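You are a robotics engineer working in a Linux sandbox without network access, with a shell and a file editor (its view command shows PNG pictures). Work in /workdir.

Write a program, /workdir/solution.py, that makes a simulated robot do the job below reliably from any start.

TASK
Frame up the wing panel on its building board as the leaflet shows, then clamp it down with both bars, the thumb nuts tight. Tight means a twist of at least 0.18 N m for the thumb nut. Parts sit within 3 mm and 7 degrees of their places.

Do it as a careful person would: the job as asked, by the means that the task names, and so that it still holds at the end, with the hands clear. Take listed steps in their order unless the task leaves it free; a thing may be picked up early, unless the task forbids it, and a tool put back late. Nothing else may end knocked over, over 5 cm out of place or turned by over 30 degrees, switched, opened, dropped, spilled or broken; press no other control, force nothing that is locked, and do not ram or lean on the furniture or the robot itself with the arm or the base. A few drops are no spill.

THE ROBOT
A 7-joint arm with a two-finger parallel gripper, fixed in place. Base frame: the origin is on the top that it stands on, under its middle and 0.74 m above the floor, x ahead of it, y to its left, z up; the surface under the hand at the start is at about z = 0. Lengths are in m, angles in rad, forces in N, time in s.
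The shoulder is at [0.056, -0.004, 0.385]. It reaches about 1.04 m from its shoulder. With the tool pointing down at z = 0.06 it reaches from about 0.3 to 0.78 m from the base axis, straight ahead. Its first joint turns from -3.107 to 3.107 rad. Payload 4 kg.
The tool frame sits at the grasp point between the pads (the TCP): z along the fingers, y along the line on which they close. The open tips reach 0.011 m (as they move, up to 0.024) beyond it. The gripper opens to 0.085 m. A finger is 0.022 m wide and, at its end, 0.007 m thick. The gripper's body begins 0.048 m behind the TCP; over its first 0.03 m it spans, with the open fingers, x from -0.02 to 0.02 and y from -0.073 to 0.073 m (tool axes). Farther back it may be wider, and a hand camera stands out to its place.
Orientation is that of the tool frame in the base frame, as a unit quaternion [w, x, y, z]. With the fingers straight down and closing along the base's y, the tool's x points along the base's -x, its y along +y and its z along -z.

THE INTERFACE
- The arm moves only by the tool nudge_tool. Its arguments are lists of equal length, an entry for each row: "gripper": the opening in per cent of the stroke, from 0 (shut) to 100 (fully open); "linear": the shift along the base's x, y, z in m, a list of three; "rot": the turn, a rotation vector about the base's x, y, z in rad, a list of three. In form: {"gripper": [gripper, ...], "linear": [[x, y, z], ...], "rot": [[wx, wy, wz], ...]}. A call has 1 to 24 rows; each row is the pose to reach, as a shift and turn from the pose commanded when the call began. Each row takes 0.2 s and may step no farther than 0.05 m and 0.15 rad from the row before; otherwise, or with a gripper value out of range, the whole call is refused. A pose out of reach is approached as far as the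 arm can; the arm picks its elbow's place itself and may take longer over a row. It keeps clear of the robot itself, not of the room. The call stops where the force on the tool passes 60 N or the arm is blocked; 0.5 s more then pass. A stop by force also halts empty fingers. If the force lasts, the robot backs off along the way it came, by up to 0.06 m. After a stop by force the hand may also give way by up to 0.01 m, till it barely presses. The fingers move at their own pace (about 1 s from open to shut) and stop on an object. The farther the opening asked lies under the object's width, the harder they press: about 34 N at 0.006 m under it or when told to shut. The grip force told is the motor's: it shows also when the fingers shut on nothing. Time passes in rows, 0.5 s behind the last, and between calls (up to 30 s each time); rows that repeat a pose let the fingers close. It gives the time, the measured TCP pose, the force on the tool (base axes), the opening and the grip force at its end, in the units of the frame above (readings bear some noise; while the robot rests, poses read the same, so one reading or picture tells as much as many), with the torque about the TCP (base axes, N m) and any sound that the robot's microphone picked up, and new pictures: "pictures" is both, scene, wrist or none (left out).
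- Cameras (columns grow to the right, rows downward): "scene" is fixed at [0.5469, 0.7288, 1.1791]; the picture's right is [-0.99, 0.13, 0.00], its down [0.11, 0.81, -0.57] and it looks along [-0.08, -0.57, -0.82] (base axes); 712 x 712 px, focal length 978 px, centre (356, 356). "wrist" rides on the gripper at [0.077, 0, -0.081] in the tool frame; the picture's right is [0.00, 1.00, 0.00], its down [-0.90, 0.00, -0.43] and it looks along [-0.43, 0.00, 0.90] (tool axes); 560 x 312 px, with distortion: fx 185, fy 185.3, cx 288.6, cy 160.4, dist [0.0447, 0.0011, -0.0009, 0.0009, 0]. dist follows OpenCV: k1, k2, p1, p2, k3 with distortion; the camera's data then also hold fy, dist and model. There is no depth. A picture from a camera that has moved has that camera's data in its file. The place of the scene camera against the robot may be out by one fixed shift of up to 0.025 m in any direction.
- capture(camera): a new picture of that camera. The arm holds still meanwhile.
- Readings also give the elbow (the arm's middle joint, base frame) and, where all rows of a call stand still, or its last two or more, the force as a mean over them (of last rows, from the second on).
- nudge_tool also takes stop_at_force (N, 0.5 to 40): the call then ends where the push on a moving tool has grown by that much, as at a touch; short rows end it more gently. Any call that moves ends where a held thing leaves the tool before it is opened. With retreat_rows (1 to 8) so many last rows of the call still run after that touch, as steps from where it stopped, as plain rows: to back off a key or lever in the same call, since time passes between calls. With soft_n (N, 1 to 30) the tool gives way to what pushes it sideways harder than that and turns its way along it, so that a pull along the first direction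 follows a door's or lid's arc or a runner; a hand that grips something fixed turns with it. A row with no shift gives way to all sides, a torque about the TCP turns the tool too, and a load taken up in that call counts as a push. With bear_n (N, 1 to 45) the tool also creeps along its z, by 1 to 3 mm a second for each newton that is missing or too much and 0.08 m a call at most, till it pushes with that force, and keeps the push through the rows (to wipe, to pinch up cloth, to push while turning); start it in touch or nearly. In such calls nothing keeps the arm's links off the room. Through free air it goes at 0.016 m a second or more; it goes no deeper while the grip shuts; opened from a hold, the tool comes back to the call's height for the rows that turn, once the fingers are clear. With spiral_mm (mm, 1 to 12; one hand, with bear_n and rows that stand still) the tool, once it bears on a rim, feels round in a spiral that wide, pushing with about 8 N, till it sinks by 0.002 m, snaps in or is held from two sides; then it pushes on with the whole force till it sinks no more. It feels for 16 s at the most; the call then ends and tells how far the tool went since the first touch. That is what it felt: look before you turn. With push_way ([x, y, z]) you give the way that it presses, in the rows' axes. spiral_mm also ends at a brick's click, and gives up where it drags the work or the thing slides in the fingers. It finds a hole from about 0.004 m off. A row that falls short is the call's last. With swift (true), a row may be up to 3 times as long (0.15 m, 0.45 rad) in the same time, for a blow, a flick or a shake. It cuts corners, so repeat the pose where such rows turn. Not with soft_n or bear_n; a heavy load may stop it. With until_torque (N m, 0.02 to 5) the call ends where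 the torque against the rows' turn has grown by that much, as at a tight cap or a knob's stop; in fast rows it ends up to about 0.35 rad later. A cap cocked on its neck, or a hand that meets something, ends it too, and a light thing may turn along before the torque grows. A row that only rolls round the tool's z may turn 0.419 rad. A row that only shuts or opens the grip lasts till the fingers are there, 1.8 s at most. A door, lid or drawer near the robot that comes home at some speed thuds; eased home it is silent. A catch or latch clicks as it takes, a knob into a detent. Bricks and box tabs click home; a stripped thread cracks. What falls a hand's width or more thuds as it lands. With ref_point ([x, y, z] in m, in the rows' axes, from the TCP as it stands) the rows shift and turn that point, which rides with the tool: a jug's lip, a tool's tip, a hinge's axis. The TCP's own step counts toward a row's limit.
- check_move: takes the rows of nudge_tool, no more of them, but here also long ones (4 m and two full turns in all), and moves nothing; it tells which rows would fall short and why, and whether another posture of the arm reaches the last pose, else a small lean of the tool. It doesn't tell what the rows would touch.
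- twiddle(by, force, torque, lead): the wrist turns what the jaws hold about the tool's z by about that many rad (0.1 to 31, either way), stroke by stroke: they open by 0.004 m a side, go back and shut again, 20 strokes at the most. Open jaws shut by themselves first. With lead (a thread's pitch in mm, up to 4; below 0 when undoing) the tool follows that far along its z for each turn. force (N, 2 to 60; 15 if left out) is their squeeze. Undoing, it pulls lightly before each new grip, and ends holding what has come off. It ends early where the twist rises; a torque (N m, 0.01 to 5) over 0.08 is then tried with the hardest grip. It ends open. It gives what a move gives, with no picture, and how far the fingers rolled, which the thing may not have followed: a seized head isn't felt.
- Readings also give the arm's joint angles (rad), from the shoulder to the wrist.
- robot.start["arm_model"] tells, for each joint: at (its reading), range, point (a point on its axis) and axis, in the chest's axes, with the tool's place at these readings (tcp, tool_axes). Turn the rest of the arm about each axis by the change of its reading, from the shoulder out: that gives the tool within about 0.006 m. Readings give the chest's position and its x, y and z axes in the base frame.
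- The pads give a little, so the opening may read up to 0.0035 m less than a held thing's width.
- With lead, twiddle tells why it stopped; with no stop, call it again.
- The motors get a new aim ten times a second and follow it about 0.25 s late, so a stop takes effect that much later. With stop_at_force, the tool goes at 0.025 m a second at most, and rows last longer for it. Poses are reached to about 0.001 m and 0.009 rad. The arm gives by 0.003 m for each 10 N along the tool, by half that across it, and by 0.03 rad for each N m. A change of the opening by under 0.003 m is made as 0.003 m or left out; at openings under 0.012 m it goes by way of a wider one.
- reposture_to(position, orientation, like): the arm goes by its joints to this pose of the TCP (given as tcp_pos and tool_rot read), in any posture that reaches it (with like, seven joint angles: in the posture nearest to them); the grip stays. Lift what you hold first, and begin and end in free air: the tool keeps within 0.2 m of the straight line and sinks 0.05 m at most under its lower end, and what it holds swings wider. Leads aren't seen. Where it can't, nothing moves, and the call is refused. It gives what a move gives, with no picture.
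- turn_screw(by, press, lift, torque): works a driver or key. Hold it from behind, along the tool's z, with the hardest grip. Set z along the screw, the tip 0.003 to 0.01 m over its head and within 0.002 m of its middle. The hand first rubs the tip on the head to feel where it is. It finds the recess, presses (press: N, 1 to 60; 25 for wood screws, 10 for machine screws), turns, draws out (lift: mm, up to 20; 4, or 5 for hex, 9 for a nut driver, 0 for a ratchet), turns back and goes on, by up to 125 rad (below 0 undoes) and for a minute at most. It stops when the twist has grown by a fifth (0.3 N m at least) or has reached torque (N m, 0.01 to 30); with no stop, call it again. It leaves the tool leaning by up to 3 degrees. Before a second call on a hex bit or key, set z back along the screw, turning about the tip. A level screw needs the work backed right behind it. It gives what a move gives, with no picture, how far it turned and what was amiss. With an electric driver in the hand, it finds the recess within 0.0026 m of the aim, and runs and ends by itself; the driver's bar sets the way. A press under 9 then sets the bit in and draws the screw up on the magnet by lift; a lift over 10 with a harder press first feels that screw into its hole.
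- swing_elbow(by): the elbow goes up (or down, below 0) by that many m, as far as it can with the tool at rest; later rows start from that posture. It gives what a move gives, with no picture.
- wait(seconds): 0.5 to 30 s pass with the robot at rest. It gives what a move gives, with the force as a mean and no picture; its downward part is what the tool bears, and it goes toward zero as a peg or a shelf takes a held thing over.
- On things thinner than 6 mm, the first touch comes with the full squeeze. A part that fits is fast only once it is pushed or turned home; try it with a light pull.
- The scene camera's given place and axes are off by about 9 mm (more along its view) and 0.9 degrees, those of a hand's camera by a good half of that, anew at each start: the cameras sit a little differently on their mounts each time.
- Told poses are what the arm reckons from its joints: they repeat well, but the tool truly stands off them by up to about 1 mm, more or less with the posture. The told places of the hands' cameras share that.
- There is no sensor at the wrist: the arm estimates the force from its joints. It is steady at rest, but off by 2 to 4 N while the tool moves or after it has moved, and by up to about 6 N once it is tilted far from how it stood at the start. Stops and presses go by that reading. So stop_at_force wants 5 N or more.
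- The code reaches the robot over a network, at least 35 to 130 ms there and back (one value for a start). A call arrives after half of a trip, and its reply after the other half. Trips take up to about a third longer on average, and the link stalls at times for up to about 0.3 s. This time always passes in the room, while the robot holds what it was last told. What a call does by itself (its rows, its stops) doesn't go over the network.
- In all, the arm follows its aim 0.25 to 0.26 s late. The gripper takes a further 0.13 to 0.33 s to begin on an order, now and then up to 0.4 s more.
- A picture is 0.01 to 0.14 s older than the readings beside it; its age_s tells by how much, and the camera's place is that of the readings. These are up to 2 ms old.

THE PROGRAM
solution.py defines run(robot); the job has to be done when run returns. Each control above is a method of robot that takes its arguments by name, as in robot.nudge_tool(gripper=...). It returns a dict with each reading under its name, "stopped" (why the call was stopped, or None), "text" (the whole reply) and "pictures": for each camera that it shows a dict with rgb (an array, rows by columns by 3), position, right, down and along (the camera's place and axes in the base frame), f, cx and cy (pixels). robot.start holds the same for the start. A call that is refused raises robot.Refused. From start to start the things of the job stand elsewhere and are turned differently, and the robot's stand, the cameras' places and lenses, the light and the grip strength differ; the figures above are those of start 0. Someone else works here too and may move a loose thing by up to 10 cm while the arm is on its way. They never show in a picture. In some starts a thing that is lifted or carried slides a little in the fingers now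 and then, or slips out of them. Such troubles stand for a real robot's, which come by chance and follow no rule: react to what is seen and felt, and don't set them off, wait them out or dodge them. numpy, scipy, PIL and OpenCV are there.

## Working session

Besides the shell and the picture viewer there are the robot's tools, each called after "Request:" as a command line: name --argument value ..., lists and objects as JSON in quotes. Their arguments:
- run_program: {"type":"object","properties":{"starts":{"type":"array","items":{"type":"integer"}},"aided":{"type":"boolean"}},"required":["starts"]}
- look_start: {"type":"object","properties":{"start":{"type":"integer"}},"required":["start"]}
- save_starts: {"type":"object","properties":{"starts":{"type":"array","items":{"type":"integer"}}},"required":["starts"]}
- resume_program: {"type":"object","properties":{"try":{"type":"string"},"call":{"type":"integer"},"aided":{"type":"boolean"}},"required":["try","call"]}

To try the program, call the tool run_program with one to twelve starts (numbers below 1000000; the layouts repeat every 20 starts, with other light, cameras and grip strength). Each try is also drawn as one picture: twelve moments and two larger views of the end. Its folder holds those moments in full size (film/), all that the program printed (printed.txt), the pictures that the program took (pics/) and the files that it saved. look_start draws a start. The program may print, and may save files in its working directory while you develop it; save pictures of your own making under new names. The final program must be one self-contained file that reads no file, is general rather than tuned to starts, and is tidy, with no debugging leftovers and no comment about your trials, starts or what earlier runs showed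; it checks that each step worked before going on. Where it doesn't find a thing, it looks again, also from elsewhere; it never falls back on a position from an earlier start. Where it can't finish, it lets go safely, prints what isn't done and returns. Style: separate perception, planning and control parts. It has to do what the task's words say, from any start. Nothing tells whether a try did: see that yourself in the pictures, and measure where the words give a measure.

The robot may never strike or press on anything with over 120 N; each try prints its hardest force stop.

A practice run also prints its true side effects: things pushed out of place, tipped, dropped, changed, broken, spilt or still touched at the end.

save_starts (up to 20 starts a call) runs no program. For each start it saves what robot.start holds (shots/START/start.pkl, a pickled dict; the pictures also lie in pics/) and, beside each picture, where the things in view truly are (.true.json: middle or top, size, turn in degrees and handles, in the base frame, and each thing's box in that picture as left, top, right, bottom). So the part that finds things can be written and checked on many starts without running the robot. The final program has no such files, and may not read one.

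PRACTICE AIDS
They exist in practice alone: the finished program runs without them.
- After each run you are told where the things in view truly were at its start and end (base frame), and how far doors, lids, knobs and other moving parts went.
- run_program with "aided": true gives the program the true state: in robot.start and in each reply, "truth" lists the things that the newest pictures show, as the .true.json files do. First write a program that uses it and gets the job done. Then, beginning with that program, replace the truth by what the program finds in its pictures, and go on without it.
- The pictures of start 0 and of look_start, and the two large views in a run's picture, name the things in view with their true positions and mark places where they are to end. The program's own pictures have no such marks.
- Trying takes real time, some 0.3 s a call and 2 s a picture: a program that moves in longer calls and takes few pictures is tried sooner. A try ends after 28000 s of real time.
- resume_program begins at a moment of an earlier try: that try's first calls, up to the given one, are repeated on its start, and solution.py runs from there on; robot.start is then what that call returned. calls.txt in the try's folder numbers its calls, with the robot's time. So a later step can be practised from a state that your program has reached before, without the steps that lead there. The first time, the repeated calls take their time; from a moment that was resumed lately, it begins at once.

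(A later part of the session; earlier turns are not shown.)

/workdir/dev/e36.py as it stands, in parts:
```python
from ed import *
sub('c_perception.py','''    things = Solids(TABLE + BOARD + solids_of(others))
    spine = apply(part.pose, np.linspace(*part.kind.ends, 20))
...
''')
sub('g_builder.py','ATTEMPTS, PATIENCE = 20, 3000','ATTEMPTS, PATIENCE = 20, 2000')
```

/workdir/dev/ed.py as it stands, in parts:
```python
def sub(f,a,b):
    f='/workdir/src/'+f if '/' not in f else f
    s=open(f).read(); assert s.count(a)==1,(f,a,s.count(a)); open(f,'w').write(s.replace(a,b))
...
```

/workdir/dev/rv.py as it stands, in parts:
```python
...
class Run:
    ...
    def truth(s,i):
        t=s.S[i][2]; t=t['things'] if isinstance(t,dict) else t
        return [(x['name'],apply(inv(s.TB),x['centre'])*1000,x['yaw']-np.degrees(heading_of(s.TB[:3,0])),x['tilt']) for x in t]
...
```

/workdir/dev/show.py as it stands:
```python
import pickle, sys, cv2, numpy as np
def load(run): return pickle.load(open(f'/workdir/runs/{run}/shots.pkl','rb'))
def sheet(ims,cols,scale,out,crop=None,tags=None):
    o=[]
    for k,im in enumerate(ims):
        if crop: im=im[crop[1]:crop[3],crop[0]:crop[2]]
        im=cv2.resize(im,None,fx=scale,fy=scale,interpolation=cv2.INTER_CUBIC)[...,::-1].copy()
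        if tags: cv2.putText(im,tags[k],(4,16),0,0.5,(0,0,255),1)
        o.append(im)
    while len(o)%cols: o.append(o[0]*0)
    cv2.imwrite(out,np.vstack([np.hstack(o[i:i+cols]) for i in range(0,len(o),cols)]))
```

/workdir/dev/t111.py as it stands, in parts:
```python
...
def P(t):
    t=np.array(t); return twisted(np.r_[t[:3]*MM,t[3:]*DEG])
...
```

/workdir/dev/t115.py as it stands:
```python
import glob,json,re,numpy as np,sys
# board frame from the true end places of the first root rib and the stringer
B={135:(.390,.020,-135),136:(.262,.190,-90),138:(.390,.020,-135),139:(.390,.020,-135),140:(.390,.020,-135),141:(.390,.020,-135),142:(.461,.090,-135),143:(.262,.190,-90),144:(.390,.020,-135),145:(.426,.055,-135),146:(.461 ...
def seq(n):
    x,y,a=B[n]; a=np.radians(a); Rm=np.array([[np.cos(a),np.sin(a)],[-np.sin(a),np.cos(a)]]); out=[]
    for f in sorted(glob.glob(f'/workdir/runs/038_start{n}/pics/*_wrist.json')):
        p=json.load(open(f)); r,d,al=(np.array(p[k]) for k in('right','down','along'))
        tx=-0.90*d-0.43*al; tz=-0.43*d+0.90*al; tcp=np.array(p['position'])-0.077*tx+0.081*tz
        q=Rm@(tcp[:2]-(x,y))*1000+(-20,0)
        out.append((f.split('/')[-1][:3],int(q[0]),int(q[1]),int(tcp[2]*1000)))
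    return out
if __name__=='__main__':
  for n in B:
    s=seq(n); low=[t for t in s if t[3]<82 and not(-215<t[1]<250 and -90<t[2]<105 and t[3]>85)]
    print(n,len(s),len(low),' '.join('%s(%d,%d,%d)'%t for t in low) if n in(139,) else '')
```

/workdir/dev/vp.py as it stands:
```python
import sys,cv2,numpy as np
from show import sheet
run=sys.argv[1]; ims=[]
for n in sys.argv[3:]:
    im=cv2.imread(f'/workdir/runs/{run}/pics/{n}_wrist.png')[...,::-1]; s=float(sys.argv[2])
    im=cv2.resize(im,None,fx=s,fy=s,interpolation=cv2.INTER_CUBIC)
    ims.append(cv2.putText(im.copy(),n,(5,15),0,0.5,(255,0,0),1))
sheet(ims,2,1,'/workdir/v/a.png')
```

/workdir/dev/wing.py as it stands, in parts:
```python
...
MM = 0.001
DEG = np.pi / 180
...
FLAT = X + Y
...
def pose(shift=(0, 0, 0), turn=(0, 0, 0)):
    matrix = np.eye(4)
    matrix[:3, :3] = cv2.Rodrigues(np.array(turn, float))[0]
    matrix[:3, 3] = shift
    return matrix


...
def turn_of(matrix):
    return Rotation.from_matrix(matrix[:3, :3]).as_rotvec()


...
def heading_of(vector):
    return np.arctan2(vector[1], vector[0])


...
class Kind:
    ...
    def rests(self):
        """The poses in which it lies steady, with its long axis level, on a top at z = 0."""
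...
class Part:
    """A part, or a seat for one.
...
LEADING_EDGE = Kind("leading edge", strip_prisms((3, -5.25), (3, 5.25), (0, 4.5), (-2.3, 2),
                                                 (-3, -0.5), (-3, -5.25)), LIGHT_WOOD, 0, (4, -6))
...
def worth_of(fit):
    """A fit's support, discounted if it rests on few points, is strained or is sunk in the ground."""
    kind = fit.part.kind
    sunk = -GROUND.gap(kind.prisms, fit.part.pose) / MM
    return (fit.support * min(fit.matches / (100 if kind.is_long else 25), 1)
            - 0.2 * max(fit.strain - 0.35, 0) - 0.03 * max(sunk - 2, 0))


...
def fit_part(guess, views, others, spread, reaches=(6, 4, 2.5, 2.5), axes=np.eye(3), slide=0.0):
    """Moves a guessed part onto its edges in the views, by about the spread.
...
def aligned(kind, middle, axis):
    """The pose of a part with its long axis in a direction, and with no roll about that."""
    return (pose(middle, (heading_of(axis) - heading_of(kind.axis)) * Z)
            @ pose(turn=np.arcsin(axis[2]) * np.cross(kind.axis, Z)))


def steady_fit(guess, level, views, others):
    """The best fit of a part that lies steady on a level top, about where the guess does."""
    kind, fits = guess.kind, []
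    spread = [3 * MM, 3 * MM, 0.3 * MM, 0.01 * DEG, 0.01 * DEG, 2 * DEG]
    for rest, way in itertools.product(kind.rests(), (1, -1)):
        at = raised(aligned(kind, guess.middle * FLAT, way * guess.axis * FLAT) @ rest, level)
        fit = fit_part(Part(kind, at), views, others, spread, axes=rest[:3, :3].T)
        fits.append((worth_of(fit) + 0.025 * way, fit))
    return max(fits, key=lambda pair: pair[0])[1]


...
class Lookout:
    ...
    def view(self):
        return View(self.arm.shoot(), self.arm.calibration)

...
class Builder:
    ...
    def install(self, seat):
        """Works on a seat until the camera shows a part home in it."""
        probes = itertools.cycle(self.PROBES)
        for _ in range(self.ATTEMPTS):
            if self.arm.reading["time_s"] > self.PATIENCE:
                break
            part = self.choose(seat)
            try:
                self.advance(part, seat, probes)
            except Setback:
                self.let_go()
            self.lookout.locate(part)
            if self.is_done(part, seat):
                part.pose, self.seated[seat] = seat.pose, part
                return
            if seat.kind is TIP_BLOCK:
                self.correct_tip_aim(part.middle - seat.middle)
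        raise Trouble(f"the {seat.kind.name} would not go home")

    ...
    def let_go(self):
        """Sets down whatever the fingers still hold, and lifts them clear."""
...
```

```bash
cd /workdir/dev; python - <<'E'
from t115 import *
base=[t for t in seq(139) if t[3]<82]
for n in B:
    s=seq(n); low=[(i,t) for i,t in enumerate(s) if t[3]<82]
    out=[]
    for (i,t),(j,u) in zip(low,low[1:]+[(len(s)-11,None)]):
        out.append('%s(%d,%d)+%d'%(t[0],t[1],t[2],j-i) if (j-i not in(5,6,4) or min(np.hypot(t[1]-b[1],t[2]-b[2]) for b in base)>25) else '.')
    print(n,low[0][0],' '.join(out))
E
```

```text
135 28 . . . . . . . . 258(-34,1)+5 . . . . . . . . . . 507(309,284)+5 560(355,117)+5
136 28 . . . . . . . . . 278(298,35)+10 . . . . . . . . . . 519(323,165)+5 .
138 28 . . . . . . . . . . . . . . . 426(262,194)+10 . . . 559(463,44)+5
139 28 . . . . . . . . . . . . . . . . . . . .
140 28 . . . . . . . . . . . . . . . . . . 492(342,176)+5 546(278,362)+5
141 28 . . . . . . . . . . . . . . . . . . 472(263,261)+5 525(255,310)+10 549(338,288)+10 576(121,187)+4 595(438,171)+4 616(438,181)+9
142 28 . . . . . . 230(-298,34)+10 . . . . . 375(-352,31)+10 . . . . . . 545(150,112)+5 592(413,9)+10 614(502,8)+5
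143 28 . . . . . . . . . . . . . . . . . . . . 559(447,145)+5
144 28 . . . . . . 226(-297,34)+10 . . . . . . . . . . . . 514(288,279)+5 561(326,182)+5
145 28 . . . 162(-270,35)+9 . 220(-154,-167)+5 . . . . . . . . . . . . . 532(402,188)+5 576(409,9)+5
146 28 . . . . . . . . . . . . . . . . . . 489(407,183)+5 535(412,14)+5
147 28 079(-12,172)+14 124(1,-22)+6 . . . . . . . . . . 369(79,11)+5 . . . . . . . . 561(418,29)+5 623(420,254)+5
```

```bash
cd /workdir/dev; cat /tmp/a1.txt /tmp/a2.txt | grep leading | awk '{print $1,$2}' | sort | uniq -c; cat > t116.py <<'E'
from t111 import *
for name in sys.argv[1:]:
    R=Run(name); L=open('../runs/%s/log.txt'%name).read().split('\n'); cnt=0
    for k,l in enumerate(L[:-1]):
        m=re.match(r'   fit locate #(\d+) ([\d.]+) (\d+) \[(.*?)\]',l)
        if m and float(m.group(2))>0.6:
            at=P(list(map(float,m.group(4).split()))); i=int(m.group(1))
            if i+1>=len(R.S) or not R.S[i+1][3] or at[2,3]>8*MM: continue
            parts=R.parts(i+1); me=min(parts,key=lambda p:norm(p.middle-at[:3,3]))
            if norm(me.middle-at[:3,3])>1*MM or me.kind is not LEADING_EDGE: continue
            cnt+=1
            if cnt>5: break
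            others=[p for p in parts if p is not me]; vs=[R.view(j) for j in range(i-3,i+1)]; R._v={}
            kind=me.kind; out=[]
            spread = [3 * MM, 3 * MM, 0.3 * MM, 0.01 * DEG, 0.01 * DEG, 2 * DEG]
            axis=me.axis*FLAT; 
            for way in (1,-1):
              for rest in kind.rests():
                a = aligned(kind, me.middle * FLAT, way*axis) @ rest
                f = fit_part(Part(kind, a), vs, others, spread, axes=rest[:3, :3].T)
                out.append('%d:%.2f'%(np.degrees(turn_of(rest)[0]),worth_of(f)))
              out.append('|')
            t=[x for x in R.truth(i) if 'leading' in x[0]] if R.S[i][2] else ''
            print(name[:3],name[9:],i,'est yaw %d roll %d'%(np.degrees(heading_of(me.axis)),np.degrees(np.arctan2(me.pose[2,1],me.pose[2,2]))),*out,t and 'true yaw %d tilt %d'%(t[0][2],t[0][3]),flush=True)
E
(timeout 100 python t116.py 029_start1 029_start7 > /tmp/b1.txt 2>&1 &  timeout 100 python t116.py 030_start1 030_start7 > /tmp/b2.txt 2>&1; wait); cat /tmp/b1.txt /tmp/b2.txt
```

```text
     13 029 1
      2 029 44
     13 029 7
     13 030 1
      1 030 57
     13 030 7
029 1 34 est yaw 0 roll 89 -89:0.86 105:0.99 90:0.99 0:0.90 | -89:0.75 105:0.93 90:0.95 0:0.83 | true yaw 0 tilt 90
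029 7 40 est yaw 0 roll 0 -89:0.67 105:0.86 90:0.85 0:0.97 | -89:0.74 105:0.88 90:0.93 0:0.94 | true yaw 0 tilt 0
029 7 46 est yaw 0 roll 105 -89:0.92 105:0.99 90:0.99 0:0.67 | -89:0.87 105:0.92 90:0.93 0:0.84 | true yaw 0 tilt 90
029 7 52 est yaw 0 roll 89 -89:0.91 105:0.98 90:0.99 0:0.65 | -89:0.78 105:0.99 90:0.96 0:0.94 | true yaw -1 tilt 90
030 1 34 est yaw 0 roll 105 -89:0.93 105:0.99 90:0.97 0:0.82 | -89:0.77 105:0.96 90:0.98 0:0.81 | true yaw 0 tilt 90
030 1 46 est yaw -179 roll 0 -89:0.72 105:0.71 90:0.83 0:0.99 | -89:0.77 105:0.85 90:0.92 0:0.95 | true yaw 180 tilt 0
030 1 52 est yaw -179 roll 105 -89:0.86 105:0.99 90:0.99 0:0.80 | -89:0.80 105:0.99 90:0.98 0:0.89 | true yaw 180 tilt 90
030 1 58 est yaw 179 roll 105 -89:0.97 105:1.00 90:0.97 0:0.86 | -89:0.99 105:1.00 90:1.00 0:0.76 | true yaw 180 tilt 107
030 1 76 est yaw -179 roll 0 -89:0.72 105:0.68 90:0.79 0:0.99 | -89:0.71 105:0.72 90:0.87 0:0.95 | true yaw 180 tilt 0
030 7 40 est yaw 0 roll 89 -89:0.82 105:0.98 90:0.99 0:0.84 | -89:0.81 105:0.99 90:0.97 0:0.87 | true yaw 0 tilt 90
030 7 46 est yaw 0 roll 105 -89:0.77 105:0.92 90:0.88 0:0.80 | -89:0.83 105:0.94 90:0.88 0:0.77 | true yaw 0 tilt 107
030 7 52 est yaw 0 roll 89 -89:0.96 105:0.97 90:0.99 0:0.77 | -89:0.80 105:0.90 90:0.94 0:0.89 | true yaw 0 tilt 90
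030 7 58 est yaw 0 roll 105 -89:0.92 105:0.96 90:0.91 0:0.84 | -89:0.97 105:0.97 90:0.95 0:0.78 | true yaw 0 tilt 107
030 7 64 est yaw 0 roll 89 -89:0.96 105:1.00 90:0.99 0:0.74 | -89:0.77 105:1.00 90:0.96 0:0.93 | true yaw 0 tilt 90
```

```bash
cd /workdir/dev; python vp.py 038_start141 1.0 $(ls ../runs/038_start141/pics/*_wrist.png | tail -10 | head -2 | sed 's/.*\///; s/_wrist.png//') 525 549 576 595 616 $(ls ../runs/038_start141/pics/*_wrist.png | tail -1 | sed 's/.*\///; s/_wrist.png//')
```

```text
(no output)
```

View /workdir/v/a.png

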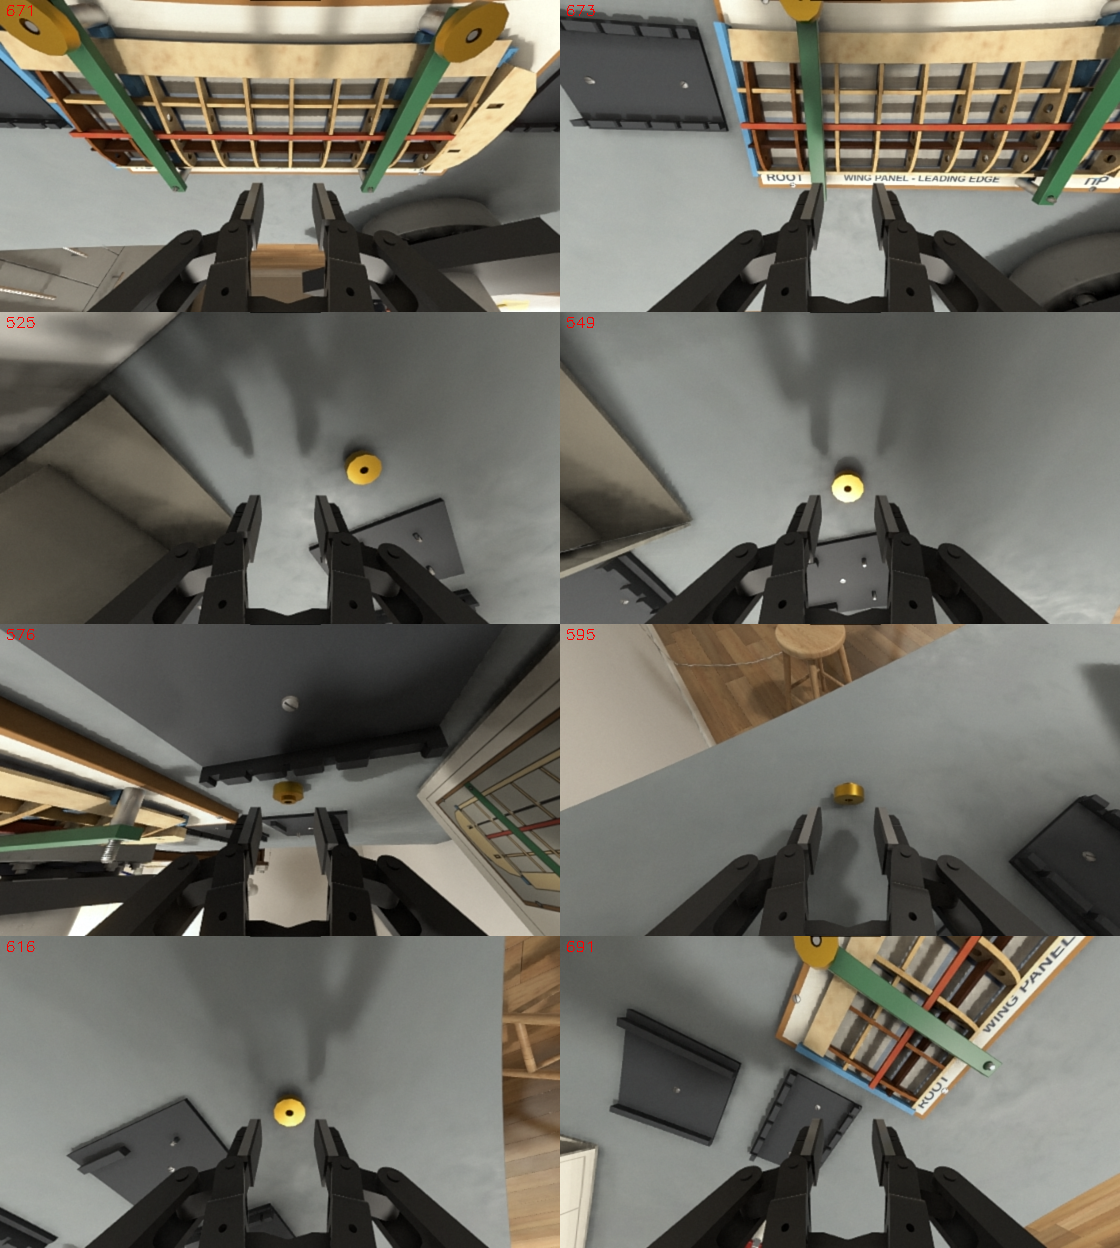

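```bash
cd /workdir/dev; cp ../solution.py solution_038.py; cat > e37.py <<'E'
from ed import *
sub('c_perception.py','''        fits.append((worth_of(fit) + 0.025 * way, fit))
''','''        fits.append((worth_of(fit) + (0.06 if kind.is_long else 0.025) * way, fit))
''')
sub('c_perception.py','''    """The best fit of a part that lies steady on a level top, about where the guess does."""
''','''    """The best fit of a part that lies steady on a level top, about where the guess does.

    A part seldom turns end for end as it falls, and a long one least of all.
    """
''')
sub('g_builder.py','''            except Setback:
                self.let_go()
''','''            except Setback as setback:
                print(f"Trying the {seat.kind.name} again: {setback}.")
                self.let_go()
''')
E
python e37.py && bash build.sh && awk 'length>104' wing.py; cp wing.py ../solution.py; cd ..; python -c "import solution"; diff dev/solution_038.py solution.py; cp -r src dev/src039
```

```text
871c871,874
<     """The best fit of a part that lies steady on a level top, about where the guess does."""
---
>     """The best fit of a part that lies steady on a level top, about where the guess does.
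> 
>     A part seldom turns end for end as it falls, and a long one least of all.
>     """
877c880
<         fits.append((worth_of(fit) + 0.025 * way, fit))
---
>         fits.append((worth_of(fit) + (0.06 if kind.is_long else 0.025) * way, fit))
1947c1950,1951
<             except Setback:
---
>             except Setback as setback:
>                 print(f"Trying the {seat.kind.name} again: {setback}.")
```

Request:
run_program --starts '[148,149,150,151,152,153,154,157,161,162,163,165]' --aided false

```text
start 148: the program ran to its end; ended at 1834 s after 944 calls; force stops 0; side effects: none; picture: runs/039_start148/film.png
truly, at the start (base frame, m): leading edge strip middle [0.412, 0.19, 0.017], turned -90.0 degrees; main spar middle [0.435, 0.174, 0.02], turned -90.0 degrees; rear spar middle [0.457, 0.174, 0.018], turned -90.0 degrees; top stringer middle [0.479, 0.19, 0.016], turned -90.0 degrees; trailing edge strip middle [0.509, 0.19, 0.016], turned -90.0 degrees; root rib middle [0.292, 0.495, 0.018], turned -90.0 degrees; root rib middle [0.292, 0.441, 0.018], turned -90.0 degrees; wing rib middle [0.292, 0.522, 0.018], turned -90.0 degrees; wing rib middle [0.292, 0.468, 0.018], turned -90.0 degrees; wing rib middle [0.292, 0.414, 0.018], turned -90.0 degrees; wing rib middle [0.292, -0.074, 0.018], turned -90.0 degrees; wing rib middle [0.292, -0.101, 0.018], turned -90.0 degrees; wing rib middle [0.292, -0.128, 0.018], turned -90.0 degrees; wing rib middle [0.292, -0.155, 0.018], turned -90.0 degrees; wing rib middle [0.292, -0.182, 0.018], turned -90.0 degrees; wing tip block middle [0.432, -0.093, 0.017], turned -90.0 degrees
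truly, at the end (base frame, m): leading edge strip middle [0.208, 0.19, 0.023], turned -90.0 degrees; main spar middle [0.241, 0.174, 0.026], turned -90.0 degrees; rear spar middle [0.291, 0.174, 0.024], turned -90.0 degrees; top stringer middle [0.262, 0.19, 0.033], turned -90.0 degrees; trailing edge strip middle [0.326, 0.19, 0.024], turned -89.0 degrees; root rib middle [0.262, 0.319, 0.028], turned -90.0 degrees; root rib middle [0.262, 0.357, 0.028], turned -90.0 degrees; wing rib middle [0.263, 0.015, 0.028], turned -90.0 degrees; wing rib middle [0.262, 0.243, 0.028], turned -90.0 degrees; wing rib middle [0.262, 0.281, 0.028], turned -90.0 degrees; wing rib middle [0.262, 0.205, 0.028], turned -90.0 degrees; wing rib middle [0.262, 0.167, 0.028], turned -90.0 degrees; wing rib middle [0.262, 0.129, 0.028], turned -90.0 degrees; wing rib middle [0.262, 0.091, 0.028], turned -90.0 degrees; wing rib middle [0.263, 0.053, 0.028], turned -90.0 degrees; wing tip block middle [0.266, -0.01, 0.027], turned -90.0 degrees
Trying the rear spar again: the part slipped out of the fingers.
Trying the thumb nut again: the fingers have lost the nut.
Trying the thumb nut again: the part slipped out of the fingers.
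Not done: trailing edge.

start 149: the program ran to its end; ended at 1244 s after 583 calls; force stops 0; side effects: none; picture: runs/039_start149/film.png
truly, at the start (base frame, m): leading edge strip middle [0.34, -0.362, 0.017], turned 180.0 degrees; main spar middle [0.324, -0.385, 0.02], turned 180.0 degrees; rear spar middle [0.324, -0.407, 0.018], turned 180.0 degrees; top stringer middle [0.34, -0.429, 0.016], turned 180.0 degrees; trailing edge strip middle [0.34, -0.459, 0.016], turned 180.0 degrees; root rib middle [0.645, -0.243, 0.018], turned 180.0 degrees; root rib middle [0.591, -0.242, 0.018], turned 180.0 degrees; wing rib middle [0.672, -0.243, 0.018], turned 180.0 degrees; wing rib middle [0.618, -0.243, 0.018], turned 180.0 degrees; wing rib middle [0.564, -0.242, 0.018], turned 180.0 degrees; wing rib middle [0.076, -0.242, 0.018], turned 180.0 degrees; wing rib middle [0.049, -0.242, 0.018], turned 180.0 degrees; wing rib middle [0.022, -0.242, 0.018], turned 180.0 degrees; wing rib middle [-0.005, -0.242, 0.018], turned 180.0 degrees; wing rib middle [-0.032, -0.242, 0.018], turned 180.0 degrees; wing tip block middle [0.056, -0.382, 0.017], turned 177.0 degrees
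truly, at the end (base frame, m): leading edge strip middle [0.34, -0.158, 0.023], turned -180.0 degrees; main spar middle [0.324, -0.191, 0.026], turned -180.0 degrees; rear spar middle [0.324, -0.241, 0.024], turned -180.0 degrees; top stringer middle [0.341, -0.212, 0.033], turned -180.0 degrees; trailing edge strip middle [0.34, -0.275, 0.022], turned -180.0 degrees; root rib middle [0.469, -0.212, 0.028], turned -180.0 degrees; root rib middle [0.507, -0.212, 0.028], turned -180.0 degrees; wing rib middle [0.165, -0.213, 0.028], turned 180.0 degrees; wing rib middle [0.393, -0.212, 0.028], turned -180.0 degrees; wing rib middle [0.431, -0.212, 0.028], turned 180.0 degrees; wing rib middle [0.355, -0.212, 0.028], turned -180.0 degrees; wing rib middle [0.317, -0.212, 0.028], turned -180.0 degrees; wing rib middle [0.279, -0.212, 0.028], turned 180.0 degrees; wing rib middle [0.242, -0.212, 0.028], turned 180.0 degrees; wing rib middle [0.203, -0.212, 0.028], turned 180.0 degrees; wing tip block middle [0.14, -0.215, 0.027], turned 180.0 degrees
The panel is framed up and clamped down.

start 150: the program ran to its end; ended at 1313 s after 571 calls; force stops 0; side effects: none; picture: runs/039_start150/film.png
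truly, at the start (base frame, m): leading edge strip middle [0.567, -0.015, 0.017], turned -135.0 degrees; main spar middle [0.572, -0.043, 0.02], turned -135.0 degrees; rear spar middle [0.588, -0.059, 0.018], turned -135.0 degrees; top stringer middle [0.614, -0.063, 0.016], turned -135.0 degrees; trailing edge strip middle [0.636, -0.084, 0.016], turned -135.0 degrees; root rib middle [0.698, 0.285, 0.018], turned -135.0 degrees; root rib middle [0.66, 0.247, 0.018], turned -135.0 degrees; wing rib middle [0.717, 0.304, 0.018], turned -135.0 degrees; wing rib middle [0.679, 0.266, 0.018], turned -135.0 degrees; wing rib middle [0.641, 0.228, 0.018], turned -135.0 degrees; wing rib middle [0.296, -0.117, 0.018], turned -135.0 degrees; wing rib middle [0.277, -0.137, 0.018], turned -135.0 degrees; wing rib middle [0.258, -0.156, 0.018], turned -135.0 degrees; wing rib middle [0.239, -0.175, 0.018], turned -135.0 degrees; wing rib middle [0.219, -0.194, 0.018], turned -135.0 degrees; wing tip block middle [0.382, -0.229, 0.017], turned -135.0 degrees
truly, at the end (base frame, m): leading edge strip middle [0.423, 0.129, 0.023], turned -135.0 degrees; main spar middle [0.435, 0.094, 0.026], turned -135.0 degrees; rear spar middle [0.47, 0.059, 0.024], turned -135.0 degrees; top stringer middle [0.461, 0.091, 0.033], turned -135.0 degrees; trailing edge strip middle [0.505, 0.046, 0.022], turned -135.0 degrees; root rib middle [0.552, 0.182, 0.028], turned -135.0 degrees; root rib middle [0.579, 0.209, 0.028], turned -135.0 degrees; wing rib middle [0.337, -0.033, 0.028], turned -135.0 degrees; wing rib middle [0.499, 0.128, 0.028], turned -135.0 degrees; wing rib middle [0.526, 0.155, 0.028], turned -135.0 degrees; wing rib middle [0.472, 0.101, 0.028], turned -135.0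 degrees; wing rib middle [0.445, 0.074, 0.028], turned -135.0 degrees; wing rib middle [0.418, 0.047, 0.028], turned -135.0 degrees; wing rib middle [0.391, 0.021, 0.028], turned -135.0 degrees; wing rib middle [0.364, -0.006, 0.028], turned -135.0 degrees; wing tip block middle [0.322, -0.053, 0.027], turned -135.0 degrees
The panel is framed up and clamped down.

start 151: the program ran to its end; ended at 1172 s after 559 calls; force stops 0; side effects: none; picture: runs/039_start151/film.png
truly, at the start (base frame, m): leading edge strip middle [0.34, -0.362, 0.017], turned 180.0 degrees; main spar middle [0.324, -0.385, 0.02], turned 180.0 degrees; rear spar middle [0.324, -0.407, 0.018], turned 180.0 degrees; top stringer middle [0.34, -0.429, 0.016], turned 180.0 degrees; trailing edge strip middle [0.34, -0.459, 0.016], turned 180.0 degrees; root rib middle [0.645, -0.243, 0.018], turned 180.0 degrees; root rib middle [0.591, -0.242, 0.018], turned 180.0 degrees; wing rib middle [0.672, -0.243, 0.018], turned 180.0 degrees; wing rib middle [0.618, -0.243, 0.018], turned 180.0 degrees; wing rib middle [0.564, -0.242, 0.018], turned 180.0 degrees; wing rib middle [0.076, -0.242, 0.018], turned 180.0 degrees; wing rib middle [0.049, -0.242, 0.018], turned 180.0 degrees; wing rib middle [0.022, -0.242, 0.018], turned 180.0 degrees; wing rib middle [-0.005, -0.242, 0.018], turned 180.0 degrees; wing rib middle [-0.032, -0.242, 0.018], turned 180.0 degrees; wing tip block middle [0.06, -0.381, 0.017], turned -180.0 degrees
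truly, at the end (base frame, m): leading edge strip middle [0.34, -0.158, 0.023], turned 180.0 degrees; main spar middle [0.324, -0.191, 0.026], turned 180.0 degrees; rear spar middle [0.324, -0.241, 0.024], turned 180.0 degrees; top stringer middle [0.34, -0.212, 0.033], turned 180.0 degrees; trailing edge strip middle [0.34, -0.274, 0.022], turned 180.0 degrees; root rib middle [0.469, -0.213, 0.028], turned 180.0 degrees; root rib middle [0.507, -0.213, 0.028], turned -180.0 degrees; wing rib middle [0.165, -0.212, 0.028], turned 180.0 degrees; wing rib middle [0.393, -0.213, 0.028], turned -180.0 degrees; wing rib middle [0.431, -0.213, 0.028], turned 180.0 degrees; wing rib middle [0.355, -0.213, 0.028], turned 180.0 degrees; wing rib middle [0.317, -0.212, 0.028], turned 180.0 degrees; wing rib middle [0.279, -0.212, 0.028], turned 180.0 degrees; wing rib middle [0.241, -0.212, 0.028], turned 180.0 degrees; wing rib middle [0.203, -0.212, 0.028], turned 180.0 degrees; wing tip block middle [0.141, -0.215, 0.027], turned 180.0 degrees
The panel is framed up and clamped down.

start 152: the program ran to its end; ended at 1163 s after 570 calls; force stops 0; side effects: none; picture: runs/039_start152/film.png
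truly, at the start (base frame, m): leading edge strip middle [0.526, -0.057, 0.017], turned -135.0 degrees; main spar middle [0.537, -0.078, 0.02], turned -135.0 degrees; rear spar middle [0.552, -0.094, 0.018], turned -135.0 degrees; top stringer middle [0.579, -0.098, 0.016], turned -135.0 degrees; trailing edge strip middle [0.6, -0.119, 0.016], turned -135.0 degrees; root rib middle [0.663, 0.25, 0.018], turned -135.0 degrees; root rib middle [0.625, 0.211, 0.018], turned -135.0 degrees; wing rib middle [0.682, 0.269, 0.018], turned -135.0 degrees; wing rib middle [0.644, 0.23, 0.018], turned -135.0 degrees; wing rib middle [0.605, 0.192, 0.018], turned -135.0 degrees; wing rib middle [0.26, -0.153, 0.018], turned -135.0 degrees; wing rib middle [0.241, -0.172, 0.018], turned -135.0 degrees; wing rib middle [0.222, -0.191, 0.018], turned -135.0 degrees; wing rib middle [0.203, -0.21, 0.018], turned -135.0 degrees; wing rib middle [0.184, -0.229, 0.018], turned -135.0 degrees; wing tip block middle [0.346, -0.265, 0.017], turned -135.0 degrees
truly, at the end (base frame, m): leading edge strip middle [0.388, 0.094, 0.023], turned -135.0 degrees; main spar middle [0.4, 0.059, 0.026], turned -135.0 degrees; rear spar middle [0.435, 0.024, 0.024], turned -135.0 degrees; top stringer middle [0.426, 0.055, 0.033], turned -135.0 degrees; trailing edge strip middle [0.47, 0.011, 0.022], turned -135.0 degrees; root rib middle [0.517, 0.147, 0.028], turned -135.0 degrees; root rib middle [0.544, 0.173, 0.028], turned -135.0 degrees; wing rib middle [0.303, -0.068, 0.028], turned -135.0 degrees; wing rib middle [0.464, 0.093, 0.028], turned -135.0 degrees; wing rib middle [0.491, 0.12, 0.028], turned -135.0 degrees; wing rib middle [0.437, 0.066, 0.028], turned -135.0 degrees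; wing rib middle [0.41, 0.039, 0.028], turned -135.0 degrees; wing rib middle [0.383, 0.012, 0.028], turned -135.0 degrees; wing rib middle [0.356, -0.015, 0.028], turned -135.0 degrees; wing rib middle [0.329, -0.042, 0.028], turned -135.0 degrees; wing tip block middle [0.287, -0.088, 0.027], turned -136.0 degrees
Trying the thumb nut again: the part is not where it was.
The panel is framed up and clamped down.

start 153: the program ran to its end; ended at 1127 s after 543 calls; force stops 0; side effects: none; picture: runs/039_start153/film.png
truly, at the start (base frame, m): leading edge strip middle [0.426, -0.157, 0.017], turned -135.0 degrees; main spar middle [0.431, -0.184, 0.02], turned -135.0 degrees; rear spar middle [0.446, -0.2, 0.018], turned -135.0 degrees; top stringer middle [0.473, -0.204, 0.016], turned -135.0 degrees; trailing edge strip middle [0.494, -0.225, 0.016], turned -135.0 degrees; root rib middle [0.557, 0.143, 0.018], turned -135.0 degrees; root rib middle [0.518, 0.105, 0.018], turned -135.0 degrees; wing rib middle [0.576, 0.163, 0.018], turned -135.0 degrees; wing rib middle [0.538, 0.124, 0.018], turned -135.0 degrees; wing rib middle [0.499, 0.086, 0.018], turned -135.0 degrees; wing rib middle [0.154, -0.259, 0.018], turned -135.0 degrees; wing rib middle [0.135, -0.278, 0.018], turned -135.0 degrees; wing rib middle [0.116, -0.297, 0.018], turned -135.0 degrees; wing rib middle [0.097, -0.316, 0.018], turned -135.0 degrees; wing rib middle [0.078, -0.335, 0.018], turned -135.0 degrees; wing tip block middle [0.24, -0.371, 0.017], turned -135.0 degrees
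truly, at the end (base frame, m): leading edge strip middle [0.282, -0.013, 0.023], turned -135.0 degrees; main spar middle [0.294, -0.047, 0.026], turned -135.0 degrees; rear spar middle [0.329, -0.082, 0.024], turned -135.0 degrees; top stringer middle [0.32, -0.051, 0.033], turned -135.0 degrees; trailing edge strip middle [0.363, -0.095, 0.022], turned -135.0 degrees; root rib middle [0.411, 0.04, 0.028], turned -135.0 degrees; root rib middle [0.438, 0.067, 0.028], turned -135.0 degrees; wing rib middle [0.196, -0.175, 0.028], turned -135.0 degrees; wing rib middle [0.357, -0.014, 0.028], turned -135.0 degrees; wing rib middle [0.384, 0.013, 0.028], turned -135.0 degrees; wing rib middle [0.331, -0.04, 0.028], turned -135.0 degrees; wing rib middle [0.304, -0.067, 0.028], turned -135.0 degrees; wing rib middle [0.277, -0.094, 0.028], turned -135.0 degrees; wing rib middle [0.25, -0.121, 0.028], turned -135.0 degrees; wing rib middle [0.223, -0.148, 0.028], turned -135.0 degrees; wing tip block middle [0.181, -0.194, 0.027], turned -136.0 degrees
The panel is framed up and clamped down.

start 154: the program ran to its end; ended at 2463 s after 891 calls; force stops 0; side effects: none; picture: runs/039_start154/film.png
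truly, at the start (base frame, m): leading edge strip middle [0.567, -0.015, 0.017], turned -135.0 degrees; main spar middle [0.572, -0.043, 0.02], turned -135.0 degrees; rear spar middle [0.588, -0.059, 0.018], turned -135.0 degrees; top stringer middle [0.614, -0.063, 0.016], turned -135.0 degrees; trailing edge strip middle [0.636, -0.084, 0.016], turned -135.0 degrees; root rib middle [0.698, 0.285, 0.018], turned -135.0 degrees; root rib middle [0.66, 0.247, 0.018], turned -135.0 degrees; wing rib middle [0.717, 0.304, 0.018], turned -135.0 degrees; wing rib middle [0.679, 0.266, 0.018], turned -135.0 degrees; wing rib middle [0.641, 0.228, 0.018], turned -135.0 degrees; wing rib middle [0.296, -0.117, 0.018], turned -135.0 degrees; wing rib middle [0.277, -0.137, 0.018], turned -135.0 degrees; wing rib middle [0.258, -0.156, 0.018], turned -135.0 degrees; wing rib middle [0.239, -0.175, 0.018], turned -135.0 degrees; wing rib middle [0.219, -0.194, 0.018], turned -135.0 degrees; wing tip block middle [0.382, -0.229, 0.017], turned -135.0 degrees
truly, at the end (base frame, m): leading edge strip middle [0.423, 0.128, 0.023], turned -135.0 degrees; main spar middle [0.435, 0.094, 0.026], turned -135.0 degrees; rear spar middle [0.47, 0.059, 0.024], turned -135.0 degrees; top stringer middle [0.461, 0.09, 0.033], turned -135.0 degrees; trailing edge strip middle [0.505, 0.047, 0.022], turned -135.0 degrees; root rib middle [0.553, 0.182, 0.028], turned -135.0 degrees; root rib middle [0.579, 0.209, 0.028], turned -135.0 degrees; wing rib middle [0.338, -0.034, 0.028], turned -135.0 degrees; wing rib middle [0.499, 0.128, 0.028], turned -135.0 degrees; wing rib middle [0.526, 0.155, 0.028], turned -135.0 degrees; wing rib middle [0.472, 0.101, 0.028], turned -135.0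 degrees; wing rib middle [0.445, 0.074, 0.028], turned -135.0 degrees; wing rib middle [0.418, 0.047, 0.028], turned -135.0 degrees; wing rib middle [0.392, 0.02, 0.028], turned -135.0 degrees; wing rib middle [0.365, -0.007, 0.028], turned -135.0 degrees; wing tip block middle [0.323, -0.053, 0.027], turned -135.0 degrees
Trying the root rib again: the part slipped out of the fingers.
Trying the root rib again: the part slipped out of the fingers.
Trying the root rib again: the part slipped out of the fingers.
Trying the wing rib again: the part slipped out of the fingers.
Trying the thumb nut again: the part is not where it was.
Trying the thumb nut again: the fingers have lost the nut.
The panel is framed up and clamped down.

start 157: the program ran to its end; ended at 1144 s after 552 calls; force stops 0; side effects: none; picture: runs/039_start157/film.png
truly, at the start (base frame, m): leading edge strip middle [0.581, 0.001, 0.017], turned -45.0 degrees; main spar middle [0.609, 0.006, 0.02], turned -45.0 degrees; rear spar middle [0.624, 0.022, 0.018], turned -45.0 degrees; top stringer middle [0.629, 0.049, 0.016], turned -45.0 degrees; trailing edge strip middle [0.65, 0.07, 0.016], turned -45.0 degrees; root rib middle [0.281, 0.132, 0.018], turned -45.0 degrees; root rib middle [0.319, 0.094, 0.018], turned -45.0 degrees; wing rib middle [0.262, 0.151, 0.018], turned -45.0 degrees; wing rib middle [0.3, 0.113, 0.018], turned -45.0 degrees; wing rib middle [0.338, 0.075, 0.018], turned -45.0 degrees; wing rib middle [0.683, -0.27, 0.018], turned -45.0 degrees; wing rib middle [0.702, -0.289, 0.018], turned -45.0 degrees; wing rib middle [0.721, -0.308, 0.018], turned -45.0 degrees; wing rib middle [0.741, -0.327, 0.018], turned -45.0 degrees; wing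 rib middle [0.76, -0.346, 0.018], turned -45.0 degrees; wing tip block middle [0.795, -0.184, 0.017], turned -45.0 degrees
truly, at the end (base frame, m): leading edge strip middle [0.437, -0.143, 0.023], turned -45.0 degrees; main spar middle [0.472, -0.131, 0.026], turned -45.0 degrees; rear spar middle [0.507, -0.096, 0.024], turned -45.0 degrees; top stringer middle [0.476, -0.105, 0.033], turned -45.0 degrees; trailing edge strip middle [0.52, -0.061, 0.022], turned -45.0 degrees; root rib middle [0.385, -0.013, 0.028], turned -45.0 degrees; root rib middle [0.358, 0.014, 0.028], turned -45.0 degrees; wing rib middle [0.6, -0.228, 0.028], turned -45.0 degrees; wing rib middle [0.439, -0.067, 0.028], turned -45.0 degrees; wing rib middle [0.412, -0.04, 0.028], turned -45.0 degrees; wing rib middle [0.465, -0.094, 0.028], turned -45.0 degrees; wing rib middle [0.492, -0.121, 0.028], turned -45.0 degrees; wing rib middle [0.519, -0.148, 0.028], turned -45.0 degrees; wing rib middle [0.546, -0.174, 0.028], turned -45.0 degrees; wing rib middle [0.573, -0.201, 0.028], turned -45.0 degrees; wing tip block middle [0.619, -0.244, 0.027], turned -45.0 degrees
The panel is framed up and clamped down.

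start 161: the program ran to its end; ended at 1242 s after 616 calls; force stops 0; side effects: none; picture: runs/039_start161/film.png
truly, at the start (base frame, m): leading edge strip middle [0.496, -0.086, 0.017], turned -135.0 degrees; main spar middle [0.501, -0.114, 0.02], turned -135.0 degrees; rear spar middle [0.517, -0.129, 0.018], turned -135.0 degrees; top stringer middle [0.544, -0.134, 0.016], turned -135.0 degrees; trailing edge strip middle [0.565, -0.155, 0.016], turned -135.0 degrees; root rib middle [0.627, 0.214, 0.018], turned -135.0 degrees; root rib middle [0.589, 0.176, 0.018], turned -135.0 degrees; wing rib middle [0.646, 0.233, 0.018], turned -135.0 degrees; wing rib middle [0.608, 0.195, 0.018], turned -135.0 degrees; wing rib middle [0.57, 0.157, 0.018], turned -135.0 degrees; wing rib middle [0.225, -0.188, 0.018], turned -135.0 degrees; wing rib middle [0.206, -0.207, 0.018], turned -135.0 degrees; wing rib middle [0.187, -0.226, 0.018], turned -135.0 degrees; wing rib middle [0.168, -0.246, 0.018], turned -135.0 degrees; wing rib middle [0.149, -0.265, 0.018], turned -135.0 degrees; wing tip block middle [0.311, -0.3, 0.017], turned -135.0 degrees
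truly, at the end (base frame, m): leading edge strip middle [0.352, 0.058, 0.023], turned -135.0 degrees; main spar middle [0.364, 0.024, 0.026], turned -135.0 degrees; rear spar middle [0.399, -0.012, 0.024], turned -135.0 degrees; top stringer middle [0.39, 0.02, 0.033], turned -135.0 degrees; trailing edge strip middle [0.434, -0.024, 0.022], turned -135.0 degrees; root rib middle [0.482, 0.111, 0.028], turned -136.0 degrees; root rib middle [0.509, 0.138, 0.028], turned -135.0 degrees; wing rib middle [0.266, -0.104, 0.028], turned -136.0 degrees; wing rib middle [0.428, 0.057, 0.028], turned -136.0 degrees; wing rib middle [0.455, 0.084, 0.028], turned -136.0 degrees; wing rib middle [0.401, 0.03, 0.028], turned -136.0 degrees; wing rib middle [0.374, 0.004, 0.028], turned -136.0 degrees; wing rib middle [0.347, -0.023, 0.028], turned -136.0 degrees; wing rib middle [0.32, -0.05, 0.028], turned -136.0 degrees; wing rib middle [0.293, -0.077, 0.028], turned -136.0 degrees; wing tip block middle [0.252, -0.123, 0.027], turned -136.0 degrees
The panel is framed up and clamped down.

start 162: the program ran to its end; ended at 1525 s after 722 calls; force stops 0; side effects: none; picture: runs/039_start162/film.png
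truly, at the start (base frame, m): leading edge strip middle [0.567, -0.015, 0.017], turned -135.0 degrees; main spar middle [0.572, -0.043, 0.02], turned -135.0 degrees; rear spar middle [0.583, -0.063, 0.018], turned -135.0 degrees; top stringer middle [0.614, -0.063, 0.016], turned -135.0 degrees; trailing edge strip middle [0.636, -0.084, 0.016], turned -135.0 degrees; root rib middle [0.698, 0.285, 0.018], turned -135.0 degrees; root rib middle [0.66, 0.247, 0.018], turned -135.0 degrees; wing rib middle [0.717, 0.304, 0.018], turned -135.0 degrees; wing rib middle [0.679, 0.266, 0.018], turned -135.0 degrees; wing rib middle [0.641, 0.228, 0.018], turned -135.0 degrees; wing rib middle [0.296, -0.117, 0.018], turned -135.0 degrees; wing rib middle [0.277, -0.137, 0.018], turned -135.0 degrees; wing rib middle [0.258, -0.156, 0.018], turned -135.0 degrees; wing rib middle [0.239, -0.175, 0.018], turned -135.0 degrees; wing rib middle [0.219, -0.194, 0.018], turned -135.0 degrees; wing tip block middle [0.388, -0.224, 0.017], turned -139.0 degrees
truly, at the end (base frame, m): leading edge strip middle [0.423, 0.129, 0.023], turned -135.0 degrees; main spar middle [0.435, 0.094, 0.026], turned -135.0 degrees; rear spar middle [0.47, 0.059, 0.024], turned -135.0 degrees; top stringer middle [0.461, 0.091, 0.033], turned -135.0 degrees; trailing edge strip middle [0.505, 0.046, 0.022], turned -135.0 degrees; root rib middle [0.553, 0.182, 0.028], turned -135.0 degrees; root rib middle [0.579, 0.208, 0.028], turned -135.0 degrees; wing rib middle [0.337, -0.033, 0.028], turned -135.0 degrees; wing rib middle [0.499, 0.128, 0.028], turned -135.0 degrees; wing rib middle [0.526, 0.155, 0.028], turned -135.0 degrees; wing rib middle [0.472, 0.101, 0.028], turned -135.0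 degrees; wing rib middle [0.445, 0.074, 0.028], turned -135.0 degrees; wing rib middle [0.418, 0.047, 0.028], turned -135.0 degrees; wing rib middle [0.391, 0.021, 0.028], turned -135.0 degrees; wing rib middle [0.364, -0.006, 0.028], turned -135.0 degrees; wing tip block middle [0.322, -0.052, 0.027], turned -135.0 degrees
Trying the rear spar again: the part slipped out of the fingers.
Trying the wing rib again: the part slipped out of the fingers.
Trying the tip block again: the part slipped out of the fingers.
Trying the tip block again: the fingers met something on the way.
Trying the tip block again: the fingers met something on the way.
Trying the tip block again: the fingers met something on the way.
The panel is framed up and clamped down.

start 163: the program ran to its end; ended at 1131 s after 549 calls; force stops 0; side effects: none; picture: runs/039_start163/film.png
truly, at the start (base frame, m): leading edge strip middle [0.412, 0.19, 0.017], turned -90.0 degrees; main spar middle [0.435, 0.174, 0.02], turned -90.0 degrees; rear spar middle [0.457, 0.174, 0.018], turned -90.0 degrees; top stringer middle [0.479, 0.19, 0.016], turned -90.0 degrees; trailing edge strip middle [0.509, 0.19, 0.016], turned -90.0 degrees; root rib middle [0.292, 0.495, 0.018], turned -90.0 degrees; root rib middle [0.292, 0.441, 0.018], turned -90.0 degrees; wing rib middle [0.292, 0.522, 0.018], turned -90.0 degrees; wing rib middle [0.292, 0.468, 0.018], turned -90.0 degrees; wing rib middle [0.292, 0.414, 0.018], turned -90.0 degrees; wing rib middle [0.292, -0.074, 0.018], turned -90.0 degrees; wing rib middle [0.292, -0.101, 0.018], turned -90.0 degrees; wing rib middle [0.292, -0.128, 0.018], turned -90.0 degrees; wing rib middle [0.292, -0.155, 0.018], turned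 -90.0 degrees; wing rib middle [0.292, -0.182, 0.018], turned -90.0 degrees; wing tip block middle [0.431, -0.102, 0.017], turned -90.0 degrees
truly, at the end (base frame, m): leading edge strip middle [0.208, 0.19, 0.023], turned -90.0 degrees; main spar middle [0.241, 0.174, 0.026], turned -90.0 degrees; rear spar middle [0.291, 0.174, 0.024], turned -90.0 degrees; top stringer middle [0.262, 0.19, 0.033], turned -90.0 degrees; trailing edge strip middle [0.324, 0.19, 0.022], turned -90.0 degrees; root rib middle [0.263, 0.319, 0.028], turned -90.0 degrees; root rib middle [0.263, 0.357, 0.028], turned -90.0 degrees; wing rib middle [0.263, 0.015, 0.028], turned -90.0 degrees; wing rib middle [0.263, 0.243, 0.028], turned -90.0 degrees; wing rib middle [0.263, 0.281, 0.028], turned -90.0 degrees; wing rib middle [0.263, 0.205, 0.028], turned -90.0 degrees; wing rib middle [0.263, 0.167, 0.028], turned -90.0 degrees; wing rib middle [0.263, 0.129, 0.028], turned -90.0 degrees; wing rib middle [0.263, 0.091, 0.028], turned -90.0 degrees; wing rib middle [0.263, 0.053, 0.028], turned -90.0 degrees; wing tip block middle [0.265, -0.009, 0.027], turned -91.0 degrees
The panel is framed up and clamped down.

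start 165: the program ran to its end; ended at 1197 s after 612 calls; force stops 0; side effects: none; picture: runs/039_start165/film.png
truly, at the start (base frame, m): leading edge strip middle [0.532, -0.051, 0.017], turned -135.0 degrees; main spar middle [0.537, -0.078, 0.02], turned -135.0 degrees; rear spar middle [0.552, -0.094, 0.018], turned -135.0 degrees; top stringer middle [0.579, -0.098, 0.016], turned -135.0 degrees; trailing edge strip middle [0.6, -0.119, 0.016], turned -135.0 degrees; root rib middle [0.663, 0.25, 0.018], turned -135.0 degrees; root rib middle [0.625, 0.211, 0.018], turned -135.0 degrees; wing rib middle [0.682, 0.269, 0.018], turned -135.0 degrees; wing rib middle [0.644, 0.23, 0.018], turned -135.0 degrees; wing rib middle [0.605, 0.192, 0.018], turned -135.0 degrees; wing rib middle [0.26, -0.153, 0.018], turned -135.0 degrees; wing rib middle [0.241, -0.172, 0.018], turned -135.0 degrees; wing rib middle [0.222, -0.191, 0.018], turned -135.0 degrees; wing rib middle [0.203, -0.21, 0.018], turned -135.0 degrees; wing rib middle [0.184, -0.229, 0.018], turned -135.0 degrees; wing tip block middle [0.334, -0.277, 0.017], turned -135.0 degrees
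truly, at the end (base frame, m): leading edge strip middle [0.388, 0.093, 0.023], turned -135.0 degrees; main spar middle [0.399, 0.058, 0.026], turned -135.0 degrees; rear spar middle [0.435, 0.023, 0.024], turned -135.0 degrees; top stringer middle [0.426, 0.055, 0.033], turned -135.0 degrees; trailing edge strip middle [0.47, 0.011, 0.022], turned -135.0 degrees; root rib middle [0.517, 0.146, 0.028], turned -135.0 degrees; root rib middle [0.544, 0.173, 0.028], turned -135.0 degrees; wing rib middle [0.302, -0.069, 0.028], turned -135.0 degrees; wing rib middle [0.463, 0.092, 0.028], turned -135.0 degrees; wing rib middle [0.49, 0.119, 0.028], turned -135.0 degrees; wing rib middle [0.436, 0.065, 0.028], turned -135.0 degrees; wing rib middle [0.41, 0.038, 0.028], turned -135.0 degrees; wing rib middle [0.383, 0.011, 0.028], turned -135.0 degrees; wing rib middle [0.356, -0.015, 0.028], turned -135.0 degrees; wing rib middle [0.329, -0.042, 0.028], turned -135.0 degrees; wing tip block middle [0.287, -0.088, 0.027], turned -135.0 degrees
Trying the tip block again: the part slipped out of the fingers.
Trying the thumb nut again: the part slipped out of the fingers.
The panel is framed up and clamped down.
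```

```bash
cd /workdir/dev; cat > t117.py <<'E'
import glob,cv2,json,numpy as np
from show import sheet
A={148:-90,149:180,150:-135,151:180,152:-135,153:-135,154:-135,157:-45,161:-135,162:-135,163:-90,165:-135}
ims=[]
for n,a in A.items():
    r=f'/workdir/runs/039_start{n}'; a=np.radians(a); v=np.array([-np.sin(a),np.cos(a),0])
    c=[l.split() for l in open(r+'/calls.txt').read().split('\n') if l.strip() and l.split()[0].isdigit()]
    last=max(i for i,l in enumerate(c) if 'twiddle' in l); k=sum('capture' in l for l in c[last:])
    pics=sorted(glob.glob(r+'/pics/*_wrist.json'),key=lambda f:int(f.split('/')[-1].split('_')[0]))[-k:][3:14]
    f=min(pics,key=lambda f:np.dot(json.load(open(f))['along'],v))
    print(n,k,sum('twiddle' in l for l in c),f.split('/')[-1],end='; ')
    ims.append(cv2.putText(cv2.imread(f.replace('.json','.png'))[...,::-1].copy(),str(n),(260,300),0,0.6,(255,0,0),2))
sheet(ims,3,1,'/workdir/v/a.png')
E
python t117.py; echo; cmp ../solution.py ../runs/039_start148/solution.py && echo same-as-run; grep twiddle ../runs/039_start154/calls.txt | tr '\n' ';'; echo; grep twiddle ../runs/039_start148/calls.txt | tr '\n' ';'
```

```text
148 18 9 985_wrist.json; 149 18 9 617_wrist.json; 150 14 11 616_wrist.json; 151 14 8 601_wrist.json; 152 14 8 614_wrist.json; 153 14 8 584_wrist.json; 154 14 20 946_wrist.json; 157 18 8 586_wrist.json; 161 14 8 661_wrist.json; 162 14 10 770_wrist.json; 163 14 8 588_wrist.json; 165 14 8 654_wrist.json; 
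same-as-run
726 1117.8 s twiddle;731 1190.9 s twiddle;736 1245.0 s twiddle;739 1309.7 s twiddle;745 1372.6 s twiddle;758 1400.4 s twiddle;763 1464.6 s twiddle;767 1551.9 s twiddle;770 1619.6 s twiddle;773 1696.7 s twiddle;779 1765.8 s twiddle;782 1841.2 s twiddle;789 1917.6 s twiddle;823 2041.8 s twiddle;829 2116.6 s twiddle;835 2171.4 s twiddle;842 2244.0 s twiddle;845 2313.0 s twiddle;851 2382.9 s twiddle;858 2413.5 s twiddle;
557 813.6 s twiddle;625 989.8 s twiddle;632 1064.1 s twiddle;639 1119.1 s twiddle;642 1136.8 s twiddle;884 1631.7 s twiddle;891 1708.6 s twiddle;895 1759.9 s twiddle;902 1782.5 s twiddle;
```

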